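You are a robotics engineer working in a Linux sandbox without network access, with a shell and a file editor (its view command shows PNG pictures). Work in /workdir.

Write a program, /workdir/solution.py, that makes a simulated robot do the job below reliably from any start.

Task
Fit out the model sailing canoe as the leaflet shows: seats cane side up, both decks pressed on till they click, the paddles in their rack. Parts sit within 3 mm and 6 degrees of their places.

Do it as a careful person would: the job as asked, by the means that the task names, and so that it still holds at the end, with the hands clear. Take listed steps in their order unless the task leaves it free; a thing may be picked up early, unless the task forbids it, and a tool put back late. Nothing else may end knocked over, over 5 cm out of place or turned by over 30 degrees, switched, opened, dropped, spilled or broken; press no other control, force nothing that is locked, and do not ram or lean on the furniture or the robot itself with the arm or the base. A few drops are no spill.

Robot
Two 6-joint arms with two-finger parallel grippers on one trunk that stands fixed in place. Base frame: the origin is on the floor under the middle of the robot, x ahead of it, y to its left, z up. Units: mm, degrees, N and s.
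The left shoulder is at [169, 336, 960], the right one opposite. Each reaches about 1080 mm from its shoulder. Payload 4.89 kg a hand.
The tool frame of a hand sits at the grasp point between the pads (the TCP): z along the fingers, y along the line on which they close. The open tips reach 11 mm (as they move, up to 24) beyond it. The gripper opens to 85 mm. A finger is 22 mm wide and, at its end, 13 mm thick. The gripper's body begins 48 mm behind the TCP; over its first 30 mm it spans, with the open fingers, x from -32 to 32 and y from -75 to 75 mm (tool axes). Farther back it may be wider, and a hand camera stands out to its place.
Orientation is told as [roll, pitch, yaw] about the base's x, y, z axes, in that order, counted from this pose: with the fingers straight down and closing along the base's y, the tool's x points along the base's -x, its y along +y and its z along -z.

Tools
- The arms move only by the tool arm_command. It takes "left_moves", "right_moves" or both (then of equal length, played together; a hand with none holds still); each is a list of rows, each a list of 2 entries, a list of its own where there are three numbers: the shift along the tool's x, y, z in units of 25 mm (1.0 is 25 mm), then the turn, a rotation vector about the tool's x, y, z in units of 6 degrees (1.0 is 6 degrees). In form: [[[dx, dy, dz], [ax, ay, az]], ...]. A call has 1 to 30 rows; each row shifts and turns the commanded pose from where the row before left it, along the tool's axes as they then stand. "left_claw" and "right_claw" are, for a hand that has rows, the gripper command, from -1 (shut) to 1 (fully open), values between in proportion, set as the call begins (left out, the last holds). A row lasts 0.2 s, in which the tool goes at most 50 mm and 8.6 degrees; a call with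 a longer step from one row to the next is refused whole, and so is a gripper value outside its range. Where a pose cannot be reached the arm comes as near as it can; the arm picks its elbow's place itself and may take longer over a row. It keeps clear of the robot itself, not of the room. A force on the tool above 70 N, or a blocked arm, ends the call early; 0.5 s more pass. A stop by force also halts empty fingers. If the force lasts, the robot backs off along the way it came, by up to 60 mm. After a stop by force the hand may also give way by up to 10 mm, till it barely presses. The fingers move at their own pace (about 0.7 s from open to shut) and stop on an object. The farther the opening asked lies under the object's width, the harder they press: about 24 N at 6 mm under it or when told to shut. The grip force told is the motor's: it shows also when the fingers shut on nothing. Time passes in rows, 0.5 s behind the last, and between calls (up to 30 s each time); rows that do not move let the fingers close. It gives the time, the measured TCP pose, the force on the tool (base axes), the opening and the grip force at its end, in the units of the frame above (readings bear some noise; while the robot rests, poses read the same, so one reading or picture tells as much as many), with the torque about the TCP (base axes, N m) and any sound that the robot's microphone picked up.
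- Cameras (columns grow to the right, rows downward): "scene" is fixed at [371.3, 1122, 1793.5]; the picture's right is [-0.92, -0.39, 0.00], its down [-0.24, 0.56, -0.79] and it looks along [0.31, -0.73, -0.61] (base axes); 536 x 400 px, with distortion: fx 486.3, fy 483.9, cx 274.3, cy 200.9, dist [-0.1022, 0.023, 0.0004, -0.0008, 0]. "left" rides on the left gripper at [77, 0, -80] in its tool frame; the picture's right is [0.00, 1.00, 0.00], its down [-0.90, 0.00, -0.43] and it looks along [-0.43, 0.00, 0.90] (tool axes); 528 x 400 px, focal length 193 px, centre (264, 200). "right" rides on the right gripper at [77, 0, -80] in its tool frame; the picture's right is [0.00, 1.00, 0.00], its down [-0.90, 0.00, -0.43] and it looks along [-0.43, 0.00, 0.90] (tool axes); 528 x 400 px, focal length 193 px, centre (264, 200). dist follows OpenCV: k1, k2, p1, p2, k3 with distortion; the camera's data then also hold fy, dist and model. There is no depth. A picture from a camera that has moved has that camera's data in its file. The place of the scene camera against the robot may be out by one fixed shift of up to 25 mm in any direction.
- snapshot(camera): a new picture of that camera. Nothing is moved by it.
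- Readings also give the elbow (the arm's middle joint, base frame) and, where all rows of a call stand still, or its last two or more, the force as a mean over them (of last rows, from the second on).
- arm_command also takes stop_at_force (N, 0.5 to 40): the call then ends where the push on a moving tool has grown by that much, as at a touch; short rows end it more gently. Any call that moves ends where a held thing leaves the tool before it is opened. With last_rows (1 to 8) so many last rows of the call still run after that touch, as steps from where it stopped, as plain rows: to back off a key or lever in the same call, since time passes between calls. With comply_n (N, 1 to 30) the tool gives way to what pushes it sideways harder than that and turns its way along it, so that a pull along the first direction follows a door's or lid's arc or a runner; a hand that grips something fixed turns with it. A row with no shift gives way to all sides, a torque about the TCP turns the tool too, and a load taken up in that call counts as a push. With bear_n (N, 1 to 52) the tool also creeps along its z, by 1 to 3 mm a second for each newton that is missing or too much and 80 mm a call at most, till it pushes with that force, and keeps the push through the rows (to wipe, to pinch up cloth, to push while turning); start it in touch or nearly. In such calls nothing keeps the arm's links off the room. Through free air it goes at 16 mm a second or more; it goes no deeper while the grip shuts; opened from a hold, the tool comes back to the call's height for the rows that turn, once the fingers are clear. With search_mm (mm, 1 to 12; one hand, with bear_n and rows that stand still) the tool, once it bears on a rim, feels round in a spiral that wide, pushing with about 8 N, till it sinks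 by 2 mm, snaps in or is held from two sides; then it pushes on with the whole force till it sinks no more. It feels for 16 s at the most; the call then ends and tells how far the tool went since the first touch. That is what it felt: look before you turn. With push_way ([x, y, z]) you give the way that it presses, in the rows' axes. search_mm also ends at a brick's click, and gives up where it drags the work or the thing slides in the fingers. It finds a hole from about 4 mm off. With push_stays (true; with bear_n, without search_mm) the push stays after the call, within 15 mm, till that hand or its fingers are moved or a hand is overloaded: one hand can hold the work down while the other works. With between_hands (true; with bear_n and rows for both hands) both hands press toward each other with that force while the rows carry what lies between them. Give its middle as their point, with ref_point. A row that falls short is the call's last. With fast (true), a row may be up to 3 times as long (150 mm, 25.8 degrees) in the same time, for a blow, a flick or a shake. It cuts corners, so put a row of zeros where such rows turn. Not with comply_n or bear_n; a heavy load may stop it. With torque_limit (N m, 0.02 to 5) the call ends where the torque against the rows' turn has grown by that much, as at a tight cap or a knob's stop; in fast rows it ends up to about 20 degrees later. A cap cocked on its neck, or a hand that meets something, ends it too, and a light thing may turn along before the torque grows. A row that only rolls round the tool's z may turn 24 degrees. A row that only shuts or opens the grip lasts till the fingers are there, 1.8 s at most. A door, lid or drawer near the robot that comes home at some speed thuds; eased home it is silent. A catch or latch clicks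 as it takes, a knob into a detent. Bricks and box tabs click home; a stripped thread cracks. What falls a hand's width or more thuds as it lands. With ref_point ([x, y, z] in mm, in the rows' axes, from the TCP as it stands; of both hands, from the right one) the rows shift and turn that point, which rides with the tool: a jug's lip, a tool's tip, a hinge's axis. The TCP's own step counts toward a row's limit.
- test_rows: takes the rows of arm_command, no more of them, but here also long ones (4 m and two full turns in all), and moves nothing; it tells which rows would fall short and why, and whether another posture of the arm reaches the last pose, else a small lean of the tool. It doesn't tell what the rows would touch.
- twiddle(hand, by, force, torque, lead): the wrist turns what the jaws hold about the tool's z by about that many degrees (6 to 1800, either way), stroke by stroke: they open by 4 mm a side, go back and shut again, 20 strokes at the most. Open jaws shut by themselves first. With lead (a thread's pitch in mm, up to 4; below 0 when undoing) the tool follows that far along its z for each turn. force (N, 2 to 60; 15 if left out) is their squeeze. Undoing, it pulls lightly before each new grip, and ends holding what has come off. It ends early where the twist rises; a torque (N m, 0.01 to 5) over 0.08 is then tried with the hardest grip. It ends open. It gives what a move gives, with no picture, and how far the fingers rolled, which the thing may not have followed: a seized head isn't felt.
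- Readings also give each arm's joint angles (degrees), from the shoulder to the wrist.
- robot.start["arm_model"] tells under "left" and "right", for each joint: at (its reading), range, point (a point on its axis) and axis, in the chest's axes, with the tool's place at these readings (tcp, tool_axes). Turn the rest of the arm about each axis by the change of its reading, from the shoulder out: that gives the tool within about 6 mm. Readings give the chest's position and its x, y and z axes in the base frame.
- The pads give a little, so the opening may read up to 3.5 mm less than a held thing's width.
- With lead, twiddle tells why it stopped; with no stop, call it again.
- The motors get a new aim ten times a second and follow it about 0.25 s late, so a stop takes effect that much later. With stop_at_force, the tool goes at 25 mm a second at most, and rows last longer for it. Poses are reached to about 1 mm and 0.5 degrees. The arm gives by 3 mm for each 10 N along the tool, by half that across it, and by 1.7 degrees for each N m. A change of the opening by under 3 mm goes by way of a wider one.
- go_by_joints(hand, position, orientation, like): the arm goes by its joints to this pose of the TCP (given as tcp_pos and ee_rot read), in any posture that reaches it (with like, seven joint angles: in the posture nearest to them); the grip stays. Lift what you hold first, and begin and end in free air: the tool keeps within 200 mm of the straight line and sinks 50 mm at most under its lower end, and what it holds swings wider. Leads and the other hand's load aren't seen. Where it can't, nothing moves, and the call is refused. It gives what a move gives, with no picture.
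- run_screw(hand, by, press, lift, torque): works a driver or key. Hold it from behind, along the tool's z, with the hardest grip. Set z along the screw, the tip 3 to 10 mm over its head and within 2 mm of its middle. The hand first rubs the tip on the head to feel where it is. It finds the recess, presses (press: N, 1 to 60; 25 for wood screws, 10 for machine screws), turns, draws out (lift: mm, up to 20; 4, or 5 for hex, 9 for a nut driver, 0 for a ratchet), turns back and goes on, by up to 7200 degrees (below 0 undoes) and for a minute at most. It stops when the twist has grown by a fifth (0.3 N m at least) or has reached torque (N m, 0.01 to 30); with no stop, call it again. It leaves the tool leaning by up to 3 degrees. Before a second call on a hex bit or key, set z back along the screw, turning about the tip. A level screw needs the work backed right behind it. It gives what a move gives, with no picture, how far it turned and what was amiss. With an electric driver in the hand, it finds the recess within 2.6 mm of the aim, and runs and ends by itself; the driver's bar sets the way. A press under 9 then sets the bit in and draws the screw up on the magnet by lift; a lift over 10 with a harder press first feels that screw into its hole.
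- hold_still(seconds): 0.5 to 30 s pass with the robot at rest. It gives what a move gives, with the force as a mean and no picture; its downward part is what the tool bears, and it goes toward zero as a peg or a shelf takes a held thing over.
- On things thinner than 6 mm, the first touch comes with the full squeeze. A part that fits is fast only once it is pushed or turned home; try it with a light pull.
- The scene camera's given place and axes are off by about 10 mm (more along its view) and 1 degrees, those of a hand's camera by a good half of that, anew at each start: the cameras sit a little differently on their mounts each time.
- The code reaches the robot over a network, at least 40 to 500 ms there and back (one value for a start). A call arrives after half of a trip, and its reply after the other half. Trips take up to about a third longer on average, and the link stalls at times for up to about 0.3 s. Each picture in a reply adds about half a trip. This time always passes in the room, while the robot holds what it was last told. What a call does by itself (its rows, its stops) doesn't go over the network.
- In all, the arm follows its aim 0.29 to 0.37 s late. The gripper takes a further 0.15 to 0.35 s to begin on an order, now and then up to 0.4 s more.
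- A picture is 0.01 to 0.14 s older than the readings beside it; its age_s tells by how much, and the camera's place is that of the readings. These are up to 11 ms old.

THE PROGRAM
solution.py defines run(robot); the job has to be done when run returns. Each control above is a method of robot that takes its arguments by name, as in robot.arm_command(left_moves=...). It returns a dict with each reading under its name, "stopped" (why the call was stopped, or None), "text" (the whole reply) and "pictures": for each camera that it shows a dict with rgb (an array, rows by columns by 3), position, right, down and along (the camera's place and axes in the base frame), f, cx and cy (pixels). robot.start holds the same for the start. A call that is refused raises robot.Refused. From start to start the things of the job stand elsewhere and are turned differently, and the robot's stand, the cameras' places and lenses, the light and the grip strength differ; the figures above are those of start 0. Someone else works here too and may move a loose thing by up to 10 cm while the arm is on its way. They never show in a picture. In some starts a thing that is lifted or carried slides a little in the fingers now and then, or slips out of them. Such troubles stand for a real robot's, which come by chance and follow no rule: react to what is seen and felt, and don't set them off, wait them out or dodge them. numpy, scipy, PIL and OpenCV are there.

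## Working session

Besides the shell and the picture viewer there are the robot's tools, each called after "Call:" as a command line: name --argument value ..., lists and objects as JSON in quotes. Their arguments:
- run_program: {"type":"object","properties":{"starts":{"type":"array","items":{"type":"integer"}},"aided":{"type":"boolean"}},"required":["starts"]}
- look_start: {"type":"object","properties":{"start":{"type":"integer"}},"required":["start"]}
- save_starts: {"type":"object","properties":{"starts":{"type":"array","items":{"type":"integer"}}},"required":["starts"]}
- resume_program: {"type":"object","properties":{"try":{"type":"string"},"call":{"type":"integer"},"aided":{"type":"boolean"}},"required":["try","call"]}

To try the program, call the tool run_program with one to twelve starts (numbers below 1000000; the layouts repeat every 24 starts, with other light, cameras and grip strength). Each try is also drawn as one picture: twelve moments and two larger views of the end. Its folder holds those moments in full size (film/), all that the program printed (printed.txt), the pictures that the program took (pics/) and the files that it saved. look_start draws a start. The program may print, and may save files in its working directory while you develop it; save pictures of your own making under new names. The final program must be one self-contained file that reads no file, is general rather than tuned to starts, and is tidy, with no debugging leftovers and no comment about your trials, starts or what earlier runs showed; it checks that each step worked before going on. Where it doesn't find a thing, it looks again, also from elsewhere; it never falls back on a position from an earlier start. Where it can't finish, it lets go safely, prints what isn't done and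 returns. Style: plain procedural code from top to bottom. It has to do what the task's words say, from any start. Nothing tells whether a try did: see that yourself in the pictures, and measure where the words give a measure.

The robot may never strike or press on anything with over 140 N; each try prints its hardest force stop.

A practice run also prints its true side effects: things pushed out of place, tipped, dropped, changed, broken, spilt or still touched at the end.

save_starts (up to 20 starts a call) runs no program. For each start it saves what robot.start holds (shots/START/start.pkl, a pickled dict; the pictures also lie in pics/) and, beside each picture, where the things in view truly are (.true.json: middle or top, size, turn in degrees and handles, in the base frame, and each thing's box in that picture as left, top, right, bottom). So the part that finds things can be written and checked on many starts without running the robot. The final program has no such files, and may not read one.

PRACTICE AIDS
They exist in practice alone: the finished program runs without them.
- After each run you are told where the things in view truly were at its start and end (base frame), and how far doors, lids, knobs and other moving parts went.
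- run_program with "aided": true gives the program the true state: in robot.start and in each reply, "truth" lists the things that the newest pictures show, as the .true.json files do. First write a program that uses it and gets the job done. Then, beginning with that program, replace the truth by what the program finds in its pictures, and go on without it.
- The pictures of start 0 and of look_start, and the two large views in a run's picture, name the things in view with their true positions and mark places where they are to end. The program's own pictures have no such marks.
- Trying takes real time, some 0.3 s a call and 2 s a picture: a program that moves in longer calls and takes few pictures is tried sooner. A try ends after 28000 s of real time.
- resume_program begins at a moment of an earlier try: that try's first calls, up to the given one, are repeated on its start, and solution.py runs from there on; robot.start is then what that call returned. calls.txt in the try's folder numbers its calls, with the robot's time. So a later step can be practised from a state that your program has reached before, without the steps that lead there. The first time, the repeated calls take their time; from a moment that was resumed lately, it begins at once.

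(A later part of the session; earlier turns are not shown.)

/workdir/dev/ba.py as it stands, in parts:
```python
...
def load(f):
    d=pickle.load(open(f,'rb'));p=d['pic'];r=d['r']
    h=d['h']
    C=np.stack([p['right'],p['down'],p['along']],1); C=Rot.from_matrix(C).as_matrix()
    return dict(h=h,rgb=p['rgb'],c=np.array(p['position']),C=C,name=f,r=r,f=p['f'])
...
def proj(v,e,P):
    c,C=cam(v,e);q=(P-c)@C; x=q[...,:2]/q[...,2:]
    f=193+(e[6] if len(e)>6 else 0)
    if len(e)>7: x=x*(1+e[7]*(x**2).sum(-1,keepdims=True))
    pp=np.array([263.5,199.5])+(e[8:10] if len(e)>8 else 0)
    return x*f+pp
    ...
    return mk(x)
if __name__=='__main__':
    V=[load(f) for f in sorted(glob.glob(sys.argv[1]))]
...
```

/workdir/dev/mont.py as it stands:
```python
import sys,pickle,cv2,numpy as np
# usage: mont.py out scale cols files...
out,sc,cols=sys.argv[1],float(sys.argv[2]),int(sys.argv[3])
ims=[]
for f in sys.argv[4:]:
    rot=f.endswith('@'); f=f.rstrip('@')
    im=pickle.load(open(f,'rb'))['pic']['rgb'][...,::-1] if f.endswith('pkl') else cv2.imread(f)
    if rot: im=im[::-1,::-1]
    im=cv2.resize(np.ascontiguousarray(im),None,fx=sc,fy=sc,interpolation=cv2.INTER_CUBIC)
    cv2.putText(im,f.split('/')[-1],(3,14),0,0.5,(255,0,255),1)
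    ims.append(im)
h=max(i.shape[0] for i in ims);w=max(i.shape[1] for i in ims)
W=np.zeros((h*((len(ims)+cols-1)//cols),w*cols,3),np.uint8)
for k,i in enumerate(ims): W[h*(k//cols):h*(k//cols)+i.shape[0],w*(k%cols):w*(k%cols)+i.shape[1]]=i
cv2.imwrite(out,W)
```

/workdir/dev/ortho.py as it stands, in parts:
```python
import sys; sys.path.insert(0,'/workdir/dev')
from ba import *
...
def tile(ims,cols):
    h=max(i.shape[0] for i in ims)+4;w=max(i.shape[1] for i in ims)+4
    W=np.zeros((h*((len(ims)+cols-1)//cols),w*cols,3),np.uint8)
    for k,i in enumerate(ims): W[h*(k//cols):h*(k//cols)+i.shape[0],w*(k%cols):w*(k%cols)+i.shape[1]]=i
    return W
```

Call:
run_program --starts '[12,13,14,15,16,17,18,19,20,21,22,23]' --aided true

```text
start 12: the program ran to its end; ended at 67 s after 38 calls; force stops 0; side effects: none; picture: runs/014_start12/film.png
truly, at the start (base frame, mm): short seat middle [920.0, 241.0, 760.0], turned -108.0 degrees; carrying yoke middle [959.0, 134.0, 760.0], turned -75.0 degrees; long seat middle [975.0, 78.0, 760.0], turned -75.0 degrees; mast thwart middle [941.0, 332.0, 744.0], turned 100.0 degrees; floor board middle [918.0, -179.0, 744.0], turned -34.0 degrees; mast middle [887.0, -320.0, 838.0], turned -75.0 degrees; pennant middle [940.0, -515.0, 783.0], turned 105.0 degrees; paddle middle [912.0, -415.0, 811.0], turned 15.0 degrees; paddle middle [923.0, -454.0, 811.0], turned 15.0 degrees; bow deck middle [684.0, -393.0, 752.0], turned -70.0 degrees; stern deck middle [714.0, 253.0, 752.0], turned -53.0 degrees; canoe hull middle [722.0, -90.0, 789.0], turned -90.0 degrees
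truly, at the end (base frame, mm): short seat middle [920.0, 241.0, 760.0], turned -108.0 degrees; carrying yoke middle [959.0, 134.0, 760.0], turned -75.0 degrees; long seat middle [975.0, 78.0, 760.0], turned -75.0 degrees; mast thwart middle [941.0, 332.0, 744.0], turned 100.0 degrees; floor board middle [918.0, -179.0, 744.0], turned -34.0 degrees; mast middle [887.0, -320.0, 838.0], turned -75.0 degrees; pennant middle [940.0, -515.0, 783.0], turned 105.0 degrees; paddle middle [912.0, -415.0, 811.0], turned 15.0 degrees; paddle middle [923.0, -454.0, 811.0], turned 15.0 degrees; bow deck middle [684.0, -393.0, 752.0], turned -70.0 degrees; stern deck middle [714.0, 253.0, 752.0], turned -53.0 degrees

start 13: the program ran to its end; ended at 74 s after 38 calls; force stops 0; side effects: none; picture: runs/014_start13/film.png
truly, at the start (base frame, mm): short seat middle [881.0, 439.0, 747.0], turned -33.0 degrees; carrying yoke middle [922.0, 231.0, 760.0], turned -89.0 degrees; long seat middle [923.0, 173.0, 760.0], turned -89.0 degrees; mast thwart middle [782.0, 430.0, 744.0], turned -132.0 degrees; floor board middle [898.0, 0.0, 744.0], turned 127.0 degrees; mast middle [894.0, -254.0, 838.0], turned -104.0 degrees; pennant middle [844.0, -450.0, 783.0], turned 75.0 degrees; paddle middle [870.0, -349.0, 811.0], turned -15.0 degrees; paddle middle [860.0, -389.0, 811.0], turned -15.0 degrees; bow deck middle [725.0, -375.0, 752.0], turned 157.0 degrees; stern deck middle [742.0, 328.0, 752.0], turned 85.0 degrees; parts rest middle [922.0, 276.0, 748.0], turned -89.0 degrees; canoe hull middle [722.0, 10.0, 789.0], turned -90.0 degrees; wooden circle middle [750.0, -640.0, 748.0], turned -90.0 degrees
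truly, at the end (base frame, mm): short seat middle [881.0, 439.0, 747.0], turned -33.0 degrees; carrying yoke middle [922.0, 231.0, 760.0], turned -89.0 degrees; long seat middle [923.0, 173.0, 760.0], turned -89.0 degrees; mast thwart middle [782.0, 430.0, 744.0], turned -132.0 degrees; floor board middle [898.0, 0.0, 744.0], turned 127.0 degrees; mast middle [894.0, -254.0, 838.0], turned -104.0 degrees; pennant middle [844.0, -450.0, 783.0], turned 75.0 degrees; paddle middle [870.0, -349.0, 811.0], turned -15.0 degrees; paddle middle [860.0, -389.0, 811.0], turned -15.0 degrees; bow deck middle [725.0, -375.0, 752.0], turned 157.0 degrees; stern deck middle [742.0, 328.0, 752.0], turned 85.0 degrees

start 14: the program ran to its end; ended at 76 s after 38 calls; force stops 0; side effects: none; picture: runs/014_start14/film.png
truly, at the start (base frame, mm): short seat middle [969.0, 397.0, 744.0], turned -6.0 degrees; carrying yoke middle [913.0, 192.0, 760.0], turned -90.0 degrees; long seat middle [913.0, 134.0, 760.0], turned -90.0 degrees; mast thwart middle [899.0, 329.0, 755.0], turned 0.0 degrees; floor board middle [831.0, 107.0, 744.0], turned 96.0 degrees; mast middle [858.0, -153.0, 838.0], turned -79.0 degrees; pennant middle [897.0, -351.0, 783.0], turned 101.0 degrees; paddle middle [877.0, -249.0, 811.0], turned 11.0 degrees; paddle middle [885.0, -289.0, 811.0], turned 11.0 degrees; bow deck middle [699.0, -379.0, 752.0], turned 48.0 degrees; stern deck middle [689.0, 291.0, 752.0], turned -13.0 degrees; parts block middle [878.0, -251.0, 751.0], turned -79.0 degrees; canoe hull middle [722.0, -40.0, 789.0], turned -90.0 degrees; wooden triangle middle [804.0, -575.0, 748.0], turned -42.0 degrees; parts rest middle [913.0, 237.0, 748.0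], turned -90.0 degrees
truly, at the end (base frame, mm): short seat middle [969.0, 397.0, 744.0], turned -6.0 degrees; carrying yoke middle [913.0, 192.0, 760.0], turned -90.0 degrees; long seat middle [913.0, 134.0, 760.0], turned -90.0 degrees; mast thwart middle [899.0, 329.0, 755.0], turned 0.0 degrees; floor board middle [831.0, 107.0, 744.0], turned 96.0 degrees; mast middle [858.0, -153.0, 838.0], turned -79.0 degrees; pennant middle [897.0, -351.0, 783.0], turned 101.0 degrees; paddle middle [877.0, -249.0, 811.0], turned 11.0 degrees; paddle middle [885.0, -289.0, 811.0], turned 11.0 degrees; bow deck middle [699.0, -379.0, 752.0], turned 48.0 degrees; stern deck middle [689.0, 291.0, 752.0], turned -13.0 degrees

start 15: the program ran to its end; ended at 69 s after 38 calls; force stops 0; side effects: none; picture: runs/014_start15/film.png
truly, at the start (base frame, mm): short seat middle [891.0, 209.0, 758.0], turned -46.0 degrees; carrying yoke middle [905.0, 135.0, 760.0], turned -90.0 degrees; long seat middle [905.0, 77.0, 760.0], turned -90.0 degrees; mast thwart middle [823.0, 87.0, 744.0], turned 11.0 degrees; floor board middle [905.0, -101.0, 744.0], turned 56.0 degrees; mast middle [862.0, -344.0, 838.0], turned -83.0 degrees; pennant middle [886.0, -544.0, 783.0], turned 97.0 degrees; paddle middle [874.0, -441.0, 811.0], turned 7.0 degrees; paddle middle [879.0, -482.0, 811.0], turned 7.0 degrees; bow deck middle [1047.0, -344.0, 752.0], turned 43.0 degrees; stern deck middle [1048.0, 242.0, 752.0], turned -180.0 degrees; canoe hull middle [722.0, -90.0, 789.0], turned -90.0 degrees
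truly, at the end (base frame, mm): short seat middle [891.0, 209.0, 758.0], turned -46.0 degrees; carrying yoke middle [905.0, 135.0, 760.0], turned -90.0 degrees; long seat middle [905.0, 77.0, 760.0], turned -90.0 degrees; mast thwart middle [823.0, 87.0, 744.0], turned 11.0 degrees; floor board middle [905.0, -101.0, 744.0], turned 56.0 degrees; mast middle [862.0, -344.0, 838.0], turned -83.0 degrees; pennant middle [886.0, -544.0, 783.0], turned 97.0 degrees; paddle middle [874.0, -441.0, 811.0], turned 7.0 degrees; paddle middle [879.0, -482.0, 811.0], turned 7.0 degrees; bow deck middle [1047.0, -344.0, 752.0], turned 43.0 degrees; stern deck middle [1048.0, 242.0, 752.0], turned -180.0 degrees

start 16: the program ran to its end; ended at 67 s after 38 calls; force stops 0; side effects: none; picture: runs/014_start16/film.png
truly, at the start (base frame, mm): short seat middle [788.0, 385.0, 744.0], turned 93.0 degrees; carrying yoke middle [909.0, 173.0, 760.0], turned -89.0 degrees; long seat middle [909.0, 115.0, 760.0], turned -89.0 degrees; mast thwart middle [888.0, 15.0, 744.0], turned 23.0 degrees; floor board middle [932.0, -43.0, 744.0], turned 102.0 degrees; mast middle [944.0, -218.0, 838.0], turned -94.0 degrees; pennant middle [931.0, -420.0, 783.0], turned 86.0 degrees; paddle middle [938.0, -316.0, 811.0], turned -4.0 degrees; paddle middle [935.0, -357.0, 811.0], turned -4.0 degrees; bow deck middle [700.0, -379.0, 752.0], turned -22.0 degrees; stern deck middle [807.0, 295.0, 752.0], turned 75.0 degrees; canoe hull middle [722.0, -40.0, 789.0], turned -90.0 degrees; parts block middle [938.0, -318.0, 751.0], turned -94.0 degrees; wooden triangle middle [804.0, -575.0, 748.0], turned -42.0 degrees; parts rest middle [908.0, 218.0, 748.0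], turned -89.0 degrees
truly, at the end (base frame, mm): short seat middle [788.0, 385.0, 744.0], turned 93.0 degrees; carrying yoke middle [909.0, 173.0, 760.0], turned -89.0 degrees; long seat middle [909.0, 115.0, 760.0], turned -89.0 degrees; mast thwart middle [888.0, 15.0, 744.0], turned 23.0 degrees; floor board middle [932.0, -43.0, 744.0], turned 102.0 degrees; mast middle [944.0, -218.0, 838.0], turned -94.0 degrees; pennant middle [931.0, -420.0, 783.0], turned 86.0 degrees; paddle middle [938.0, -316.0, 811.0], turned -4.0 degrees; paddle middle [935.0, -357.0, 811.0], turned -4.0 degrees; bow deck middle [700.0, -379.0, 752.0], turned -22.0 degrees; stern deck middle [807.0, 295.0, 752.0], turned 75.0 degrees

start 17: the program ran to its end; ended at 78 s after 38 calls; force stops 0; side effects: none; picture: runs/014_start17/film.png
truly, at the start (base frame, mm): short seat middle [888.0, 501.0, 744.0], turned 111.0 degrees; carrying yoke middle [895.0, 270.0, 760.0], turned -88.0 degrees; long seat middle [896.0, 212.0, 760.0], turned -88.0 degrees; mast thwart middle [981.0, 326.0, 744.0], turned 169.0 degrees; floor board middle [987.0, -201.0, 744.0], turned 101.0 degrees; mast middle [881.0, -120.0, 838.0], turned -97.0 degrees; pennant middle [855.0, -320.0, 783.0], turned 83.0 degrees; paddle middle [869.0, -217.0, 811.0], turned -7.0 degrees; paddle middle [863.0, -258.0, 811.0], turned -7.0 degrees; bow deck middle [689.0, -267.0, 752.0], turned 108.0 degrees; stern deck middle [763.0, 403.0, 752.0], turned -125.0 degrees; canoe hull middle [722.0, 60.0, 789.0], turned -90.0 degrees; parts block middle [868.0, -219.0, 751.0], turned -97.0 degrees; wooden triangle middle [804.0, -475.0, 748.0], turned -42.0 degrees; parts rest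 middle [894.0, 315.0, 748.0], turned -88.0 degrees
truly, at the end (base frame, mm): short seat middle [888.0, 501.0, 744.0], turned 111.0 degrees; carrying yoke middle [895.0, 270.0, 760.0], turned -88.0 degrees; long seat middle [896.0, 212.0, 760.0], turned -88.0 degrees; mast thwart middle [981.0, 326.0, 744.0], turned 169.0 degrees; floor board middle [987.0, -201.0, 744.0], turned 101.0 degrees; mast middle [881.0, -120.0, 838.0], turned -97.0 degrees; pennant middle [855.0, -320.0, 783.0], turned 83.0 degrees; paddle middle [869.0, -217.0, 811.0], turned -7.0 degrees; paddle middle [863.0, -258.0, 811.0], turned -7.0 degrees; bow deck middle [689.0, -267.0, 752.0], turned 108.0 degrees; stern deck middle [763.0, 403.0, 752.0], turned -125.0 degrees

start 18: the program ran to its end; ended at 73 s after 38 calls; force stops 0; side effects: none; picture: runs/014_start18/film.png
truly, at the start (base frame, mm): short seat middle [801.0, 442.0, 744.0], turned -109.0 degrees; carrying yoke middle [904.0, 241.0, 760.0], turned -96.0 degrees; long seat middle [898.0, 184.0, 760.0], turned -96.0 degrees; mast thwart middle [957.0, 378.0, 755.0], turned -39.0 degrees; floor board middle [841.0, 14.0, 744.0], turned 101.0 degrees; mast middle [876.0, -203.0, 838.0], turned -68.0 degrees; pennant middle [952.0, -391.0, 783.0], turned 112.0 degrees; paddle middle [913.0, -294.0, 811.0], turned 22.0 degrees; paddle middle [928.0, -332.0, 811.0], turned 22.0 degrees; bow deck middle [652.0, -382.0, 752.0], turned -139.0 degrees; stern deck middle [931.0, -22.0, 752.0], turned -75.0 degrees; wooden triangle middle [804.0, -525.0, 748.0], turned -42.0 degrees; parts block middle [914.0, -296.0, 751.0], turned -68.0 degrees; wooden circle middle [750.0, -640.0, 748.0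], turned -90.0 degrees; wooden square middle [880.0, -630.0, 748.0], turned -66.0 degrees; canoe hull middle [722.0, 10.0, 789.0], turned -90.0 degrees
truly, at the end (base frame, mm): short seat middle [801.0, 442.0, 744.0], turned -109.0 degrees; carrying yoke middle [904.0, 241.0, 760.0], turned -96.0 degrees; long seat middle [898.0, 184.0, 760.0], turned -96.0 degrees; mast thwart middle [957.0, 378.0, 755.0], turned -39.0 degrees; floor board middle [841.0, 14.0, 744.0], turned 101.0 degrees; mast middle [876.0, -203.0, 838.0], turned -68.0 degrees; pennant middle [952.0, -391.0, 783.0], turned 112.0 degrees; paddle middle [913.0, -294.0, 811.0], turned 22.0 degrees; paddle middle [928.0, -332.0, 811.0], turned 22.0 degrees; bow deck middle [652.0, -382.0, 752.0], turned -139.0 degrees; stern deck middle [931.0, -22.0, 752.0], turned -75.0 degrees

start 19: the program ran to its end; ended at 69 s after 38 calls; force stops 0; side effects: none; picture: runs/014_start19/film.png
truly, at the start (base frame, mm): short seat middle [824.0, 308.0, 757.0], turned -133.0 degrees; carrying yoke middle [873.0, 182.0, 760.0], turned -83.0 degrees; long seat middle [879.0, 125.0, 760.0], turned -83.0 degrees; mast thwart middle [854.0, 65.0, 744.0], turned -119.0 degrees; floor board middle [930.0, -125.0, 744.0], turned -20.0 degrees; mast middle [858.0, -267.0, 838.0], turned -78.0 degrees; pennant middle [899.0, -465.0, 783.0], turned 102.0 degrees; paddle middle [878.0, -363.0, 811.0], turned 11.0 degrees; paddle middle [886.0, -403.0, 811.0], turned 11.0 degrees; bow deck middle [660.0, -345.0, 752.0], turned -21.0 degrees; stern deck middle [987.0, 366.0, 752.0], turned -144.0 degrees; canoe hull middle [722.0, -40.0, 789.0], turned -90.0 degrees; parts block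 middle [879.0, -365.0, 751.0], turned -79.0 degrees; parts rest middle [867.0, 227.0, 748.0], turned -83.0 degrees
truly, at the end (base frame, mm): short seat middle [824.0, 308.0, 757.0], turned -133.0 degrees; carrying yoke middle [873.0, 182.0, 760.0], turned -83.0 degrees; long seat middle [879.0, 125.0, 760.0], turned -83.0 degrees; mast thwart middle [854.0, 65.0, 744.0], turned -119.0 degrees; floor board middle [930.0, -125.0, 744.0], turned -20.0 degrees; mast middle [858.0, -267.0, 838.0], turned -78.0 degrees; pennant middle [899.0, -465.0, 783.0], turned 102.0 degrees; paddle middle [878.0, -363.0, 811.0], turned 11.0 degrees; paddle middle [886.0, -403.0, 811.0], turned 11.0 degrees; bow deck middle [660.0, -345.0, 752.0], turned -21.0 degrees; stern deck middle [987.0, 366.0, 752.0], turned -144.0 degrees

start 20: the program ran to its end; ended at 67 s after 38 calls; force stops 0; side effects: none; picture: runs/014_start20/film.png
truly, at the start (base frame, mm): short seat middle [853.0, 92.0, 744.0], turned 143.0 degrees; carrying yoke middle [904.0, 218.0, 760.0], turned -88.0 degrees; long seat middle [906.0, 160.0, 760.0], turned -88.0 degrees; mast thwart middle [965.0, 54.0, 744.0], turned -10.0 degrees; floor board middle [895.0, -103.0, 744.0], turned 165.0 degrees; mast middle [882.0, -275.0, 838.0], turned -81.0 degrees; pennant middle [912.0, -475.0, 783.0], turned 99.0 degrees; paddle middle [897.0, -372.0, 811.0], turned 8.0 degrees; paddle middle [903.0, -412.0, 811.0], turned 8.0 degrees; bow deck middle [769.0, -342.0, 752.0], turned -128.0 degrees; stern deck middle [1031.0, 365.0, 752.0], turned -84.0 degrees; canoe hull middle [722.0, -40.0, 789.0], turned -90.0 degrees; parts rest middle [903.0, 263.0, 748.0], turned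 -88.0 degrees
truly, at the end (base frame, mm): short seat middle [853.0, 92.0, 744.0], turned 143.0 degrees; carrying yoke middle [904.0, 218.0, 760.0], turned -88.0 degrees; long seat middle [906.0, 160.0, 760.0], turned -88.0 degrees; mast thwart middle [965.0, 54.0, 744.0], turned -10.0 degrees; floor board middle [895.0, -103.0, 744.0], turned 165.0 degrees; mast middle [882.0, -275.0, 838.0], turned -81.0 degrees; pennant middle [912.0, -475.0, 783.0], turned 99.0 degrees; paddle middle [897.0, -372.0, 811.0], turned 8.0 degrees; paddle middle [903.0, -412.0, 811.0], turned 8.0 degrees; bow deck middle [769.0, -342.0, 752.0], turned -128.0 degrees; stern deck middle [1031.0, 365.0, 752.0], turned -84.0 degrees

start 21: the program ran to its end; ended at 74 s after 38 calls; force stops 0; side effects: none; picture: runs/014_start21/film.png
truly, at the start (base frame, mm): short seat middle [679.0, 325.0, 744.0], turned -108.0 degrees; carrying yoke middle [899.0, 253.0, 760.0], turned -104.0 degrees; long seat middle [885.0, 197.0, 760.0], turned -104.0 degrees; mast thwart middle [906.0, -6.0, 744.0], turned -78.0 degrees; floor board middle [951.0, -189.0, 744.0], turned -68.0 degrees; mast middle [858.0, -213.0, 838.0], turned -95.0 degrees; pennant middle [842.0, -415.0, 783.0], turned 85.0 degrees; paddle middle [850.0, -311.0, 811.0], turned -5.0 degrees; paddle middle [847.0, -352.0, 811.0], turned -5.0 degrees; bow deck middle [701.0, -377.0, 752.0], turned -76.0 degrees; stern deck middle [932.0, 76.0, 752.0], turned -92.0 degrees; parts block middle [850.0, -313.0, 751.0], turned -95.0 degrees; wooden triangle middle [804.0, -525.0, 748.0], turned -42.0 degrees; canoe hull middle [722.0, 10.0, 789.0], turned -90.0 degrees; wooden circle middle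 [750.0, -640.0, 748.0], turned -90.0 degrees; wooden square middle [880.0, -630.0, 748.0], turned -66.0 degrees
truly, at the end (base frame, mm): short seat middle [679.0, 325.0, 744.0], turned -108.0 degrees; carrying yoke middle [899.0, 253.0, 760.0], turned -104.0 degrees; long seat middle [885.0, 197.0, 760.0], turned -104.0 degrees; mast thwart middle [906.0, -6.0, 744.0], turned -78.0 degrees; floor board middle [951.0, -189.0, 744.0], turned -68.0 degrees; mast middle [858.0, -213.0, 838.0], turned -95.0 degrees; pennant middle [842.0, -415.0, 783.0], turned 85.0 degrees; paddle middle [850.0, -311.0, 811.0], turned -5.0 degrees; paddle middle [847.0, -352.0, 811.0], turned -5.0 degrees; bow deck middle [701.0, -377.0, 752.0], turned -76.0 degrees; stern deck middle [932.0, 76.0, 752.0], turned -92.0 degrees

start 22: the program ran to its end; ended at 65 s after 38 calls; force stops 0; side effects: none; picture: runs/014_start22/film.png
truly, at the start (base frame, mm): short seat middle [835.0, 456.0, 744.0], turned 71.0 degrees; carrying yoke middle [880.0, 230.0, 760.0], turned -90.0 degrees; long seat middle [881.0, 172.0, 760.0], turned -90.0 degrees; mast thwart middle [905.0, 441.0, 747.0], turned -153.0 degrees; floor board middle [932.0, 42.0, 744.0], turned 111.0 degrees; mast middle [919.0, -199.0, 838.0], turned -108.0 degrees; pennant middle [856.0, -390.0, 783.0], turned 72.0 degrees; paddle middle [889.0, -292.0, 811.0], turned -18.0 degrees; paddle middle [876.0, -331.0, 811.0], turned -18.0 degrees; bow deck middle [668.0, -348.0, 752.0], turned -138.0 degrees; stern deck middle [710.0, 424.0, 752.0], turned 45.0 degrees; parts rest middle [880.0, 275.0, 748.0], turned -90.0 degrees; canoe hull middle [722.0, 10.0, 789.0], turned -90.0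 degrees
truly, at the end (base frame, mm): short seat middle [835.0, 456.0, 744.0], turned 71.0 degrees; carrying yoke middle [880.0, 230.0, 760.0], turned -90.0 degrees; long seat middle [881.0, 172.0, 760.0], turned -90.0 degrees; mast thwart middle [905.0, 441.0, 747.0], turned -153.0 degrees; floor board middle [932.0, 42.0, 744.0], turned 111.0 degrees; mast middle [919.0, -199.0, 838.0], turned -108.0 degrees; pennant middle [856.0, -390.0, 783.0], turned 72.0 degrees; paddle middle [889.0, -292.0, 811.0], turned -18.0 degrees; paddle middle [876.0, -331.0, 811.0], turned -18.0 degrees; bow deck middle [668.0, -348.0, 752.0], turned -138.0 degrees; stern deck middle [710.0, 424.0, 752.0], turned 45.0 degrees

start 23: the program ran to its end; ended at 70 s after 38 calls; force stops 0; side effects: none; picture: runs/014_start23/film.png
truly, at the start (base frame, mm): short seat middle [901.0, 404.0, 744.0], turned -73.0 degrees; carrying yoke middle [918.0, 190.0, 760.0], turned -96.0 degrees; long seat middle [911.0, 132.0, 760.0], turned -96.0 degrees; mast thwart middle [888.0, 23.0, 744.0], turned 167.0 degrees; floor board middle [971.0, -88.0, 744.0], turned -71.0 degrees; mast middle [973.0, -252.0, 838.0], turned -116.0 degrees; pennant middle [883.0, -433.0, 783.0], turned 64.0 degrees; paddle middle [930.0, -339.0, 811.0], turned -26.0 degrees; paddle middle [911.0, -376.0, 811.0], turned -26.0 degrees; bow deck middle [695.0, -411.0, 752.0], turned 173.0 degrees; stern deck middle [747.0, 322.0, 752.0], turned -5.0 degrees; canoe hull middle [722.0, -40.0, 789.0], turned -90.0 degrees; wooden circle middle [750.0, -690.0, 748.0], turned -90.0 degrees
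truly, at the end (base frame, mm): short seat middle [901.0, 404.0, 744.0], turned -73.0 degrees; carrying yoke middle [918.0, 190.0, 760.0], turned -96.0 degrees; long seat middle [911.0, 132.0, 760.0], turned -96.0 degrees; mast thwart middle [888.0, 23.0, 744.0], turned 167.0 degrees; floor board middle [971.0, -88.0, 744.0], turned -71.0 degrees; mast middle [973.0, -252.0, 838.0], turned -116.0 degrees; pennant middle [883.0, -433.0, 783.0], turned 64.0 degrees; paddle middle [930.0, -339.0, 811.0], turned -26.0 degrees; paddle middle [911.0, -376.0, 811.0], turned -26.0 degrees; bow deck middle [695.0, -411.0, 752.0], turned 173.0 degrees; stern deck middle [747.0, 322.0, 752.0], turned -5.0 degrees
```

```bash
cd /workdir && mkdir -p data && for s in $(seq 0 11); do ln -sfn ../runs/013_start$s data/$s; done; for s in $(seq 12 23); do ln -sfn ../runs/014_start$s data/$s; done; cat data/*/printed.txt | head; ls data/0; python3 dev/mont.py /tmp/a.png 1 3 data/0/sl0.pkl data/0/sl1.pkl data/0/sl2.pkl data/0/sr2.pkl data/0/sr1.pkl data/0/sr0.pkl data/0/cl0.pkl data/0/cl1.pkl data/0/cl2.pkl data/0/cl3.pkl data/0/cl4.pkl data/0/cr1.pkl
```

```text
calls.txt
cl0.pkl
cl1.pkl
cl2.pkl
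cl3.pkl
cl4.pkl
cr0.pkl
cr1.pkl
cr2.pkl
cr3.pkl
cr4.pkl
film
film.png
pics
printed.txt
sl0.pkl
sl1.pkl
sl2.pkl
solution.py
sr0.pkl
sr1.pkl
sr2.pkl
truth.pk
```

View /tmp/a.png

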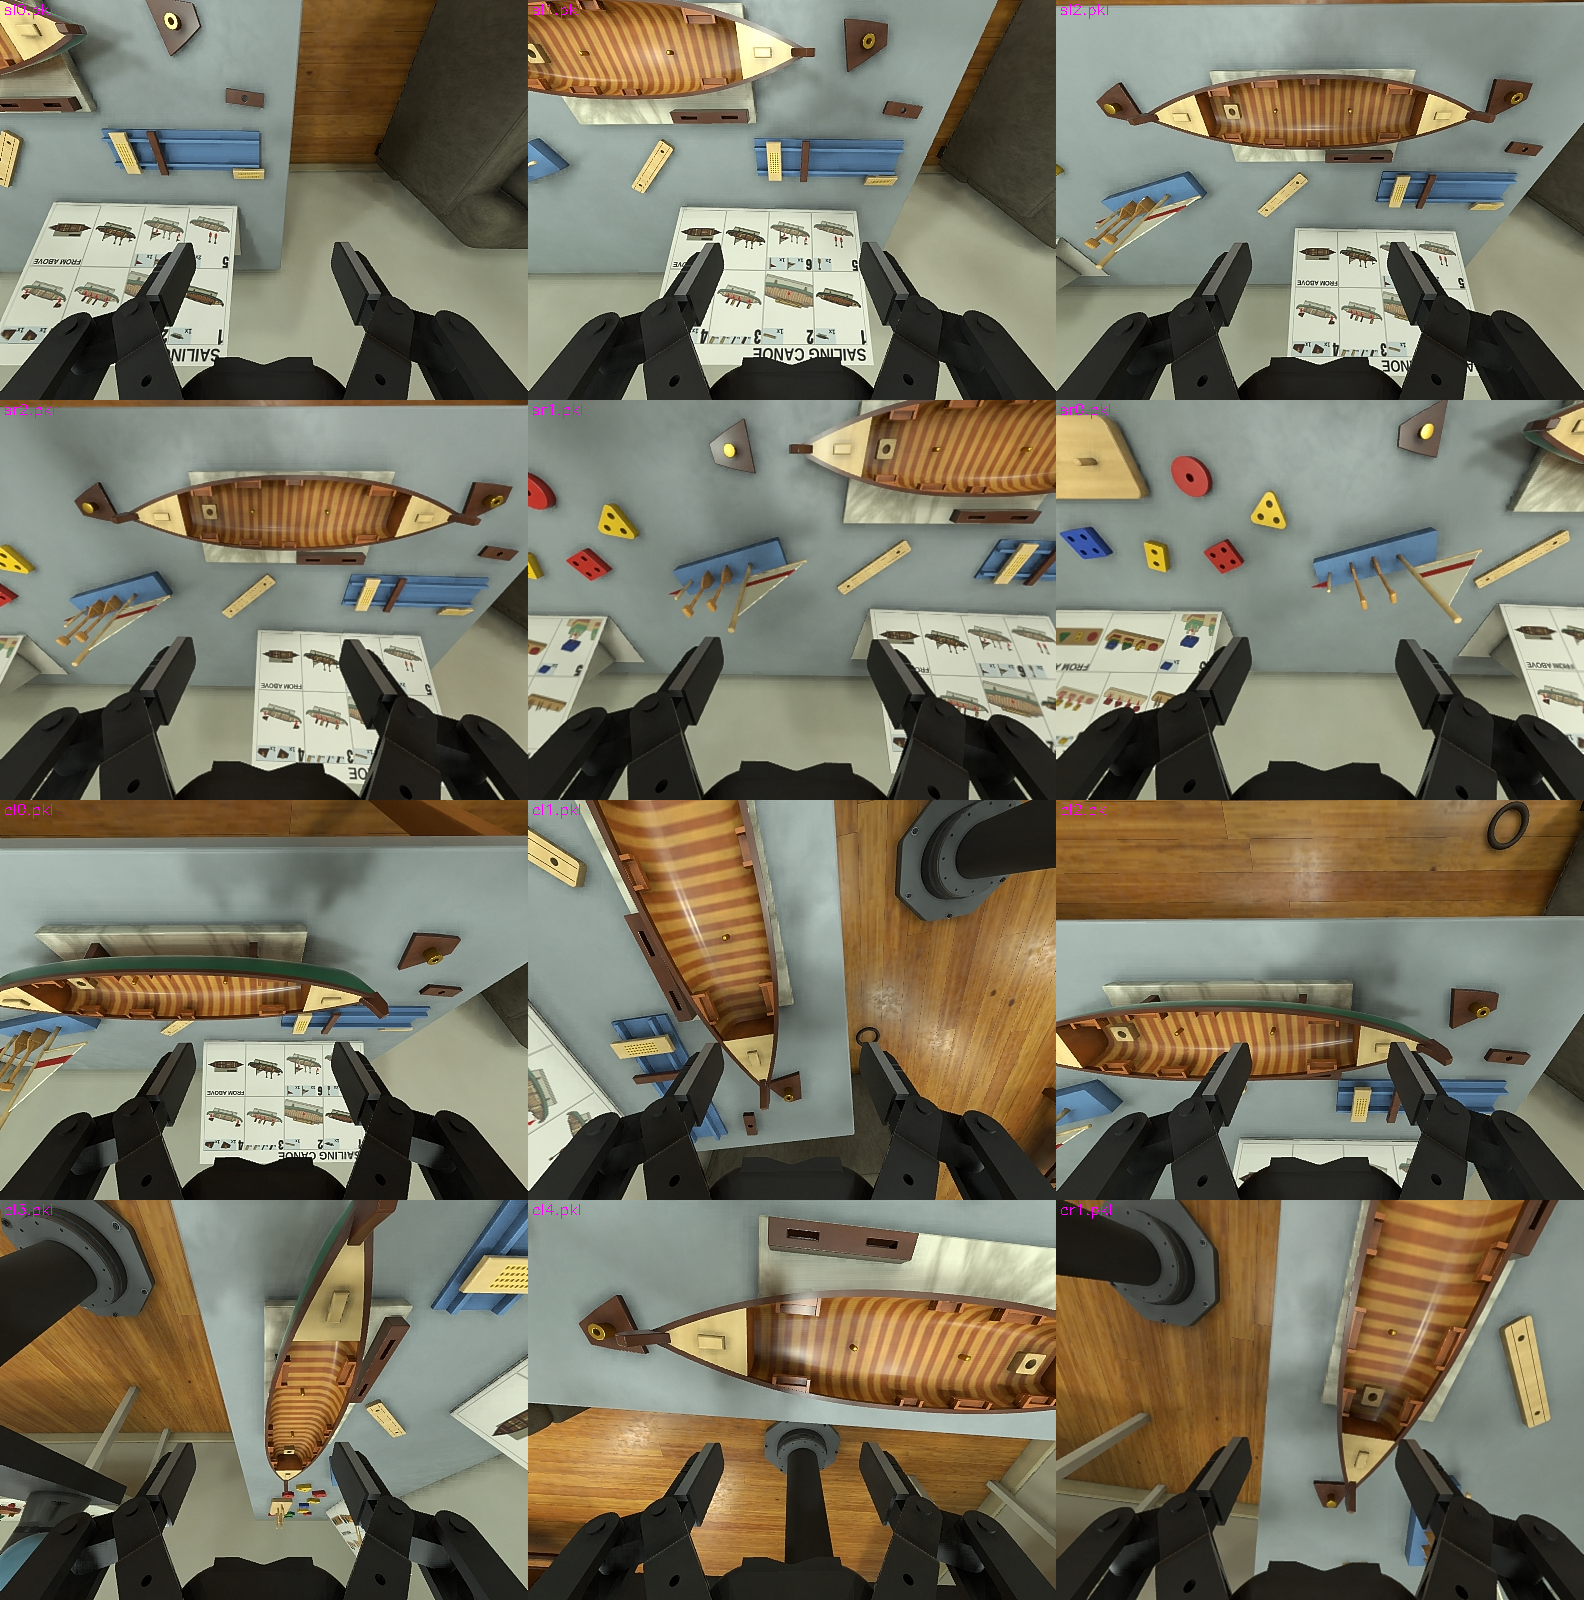

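```bash
cd /workdir && cat > dev/ov.py <<'EOF'
import sys; sys.path.insert(0,'/workdir/dev')
from ba import *
from ortho import tile
def ortho(V,z,sc=0.6):
    xs=np.arange(1150,590,-1/sc);ys=np.arange(640,-700,-1/sc)
    P=np.stack(np.broadcast_arrays(xs[:,None],ys[None,:],z),-1)
    best=np.full(P.shape[:2],-1.);out=np.zeros(P.shape,np.uint8)
    for v in V:
        uv=proj(v,np.zeros(6),P).astype(np.float32)
        m=np.ones((400,528),np.uint8);m[238:]=0;m[238:350,200:325]=1
        ok=cv2.remap(m,uv[...,0],uv[...,1],cv2.INTER_NEAREST)
        d=v['c']-P;w=d[...,2]/np.linalg.norm(d,axis=-1)*ok
        im=cv2.remap(v['rgb'],uv[...,0],uv[...,1],cv2.INTER_LINEAR)
        k=(w>best)&(ok>0);out[k]=im[k];best[k]=w[k]
    return out
if __name__=='__main__':
    ims=[]
    for s in map(int,sys.argv[2:]):
        V=[load(f) for f in sorted(glob.glob('/workdir/data/%d/s??.pkl'%s))]
        im=np.ascontiguousarray(ortho(V,748.)[...,::-1]);cv2.putText(im,str(s),(5,25),0,0.9,(255,0,255),2);ims.append(im)
    cv2.imwrite(sys.argv[1],tile(ims,2))
EOF
python3 dev/ov.py /tmp/a.png 1 2 3 5 6 7 8 9 10 11 12 13; python3 dev/ov.py /tmp/b.png 4 14 15 16 17 18 19 20 21 22 23 0
```

```text
(no output)
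```

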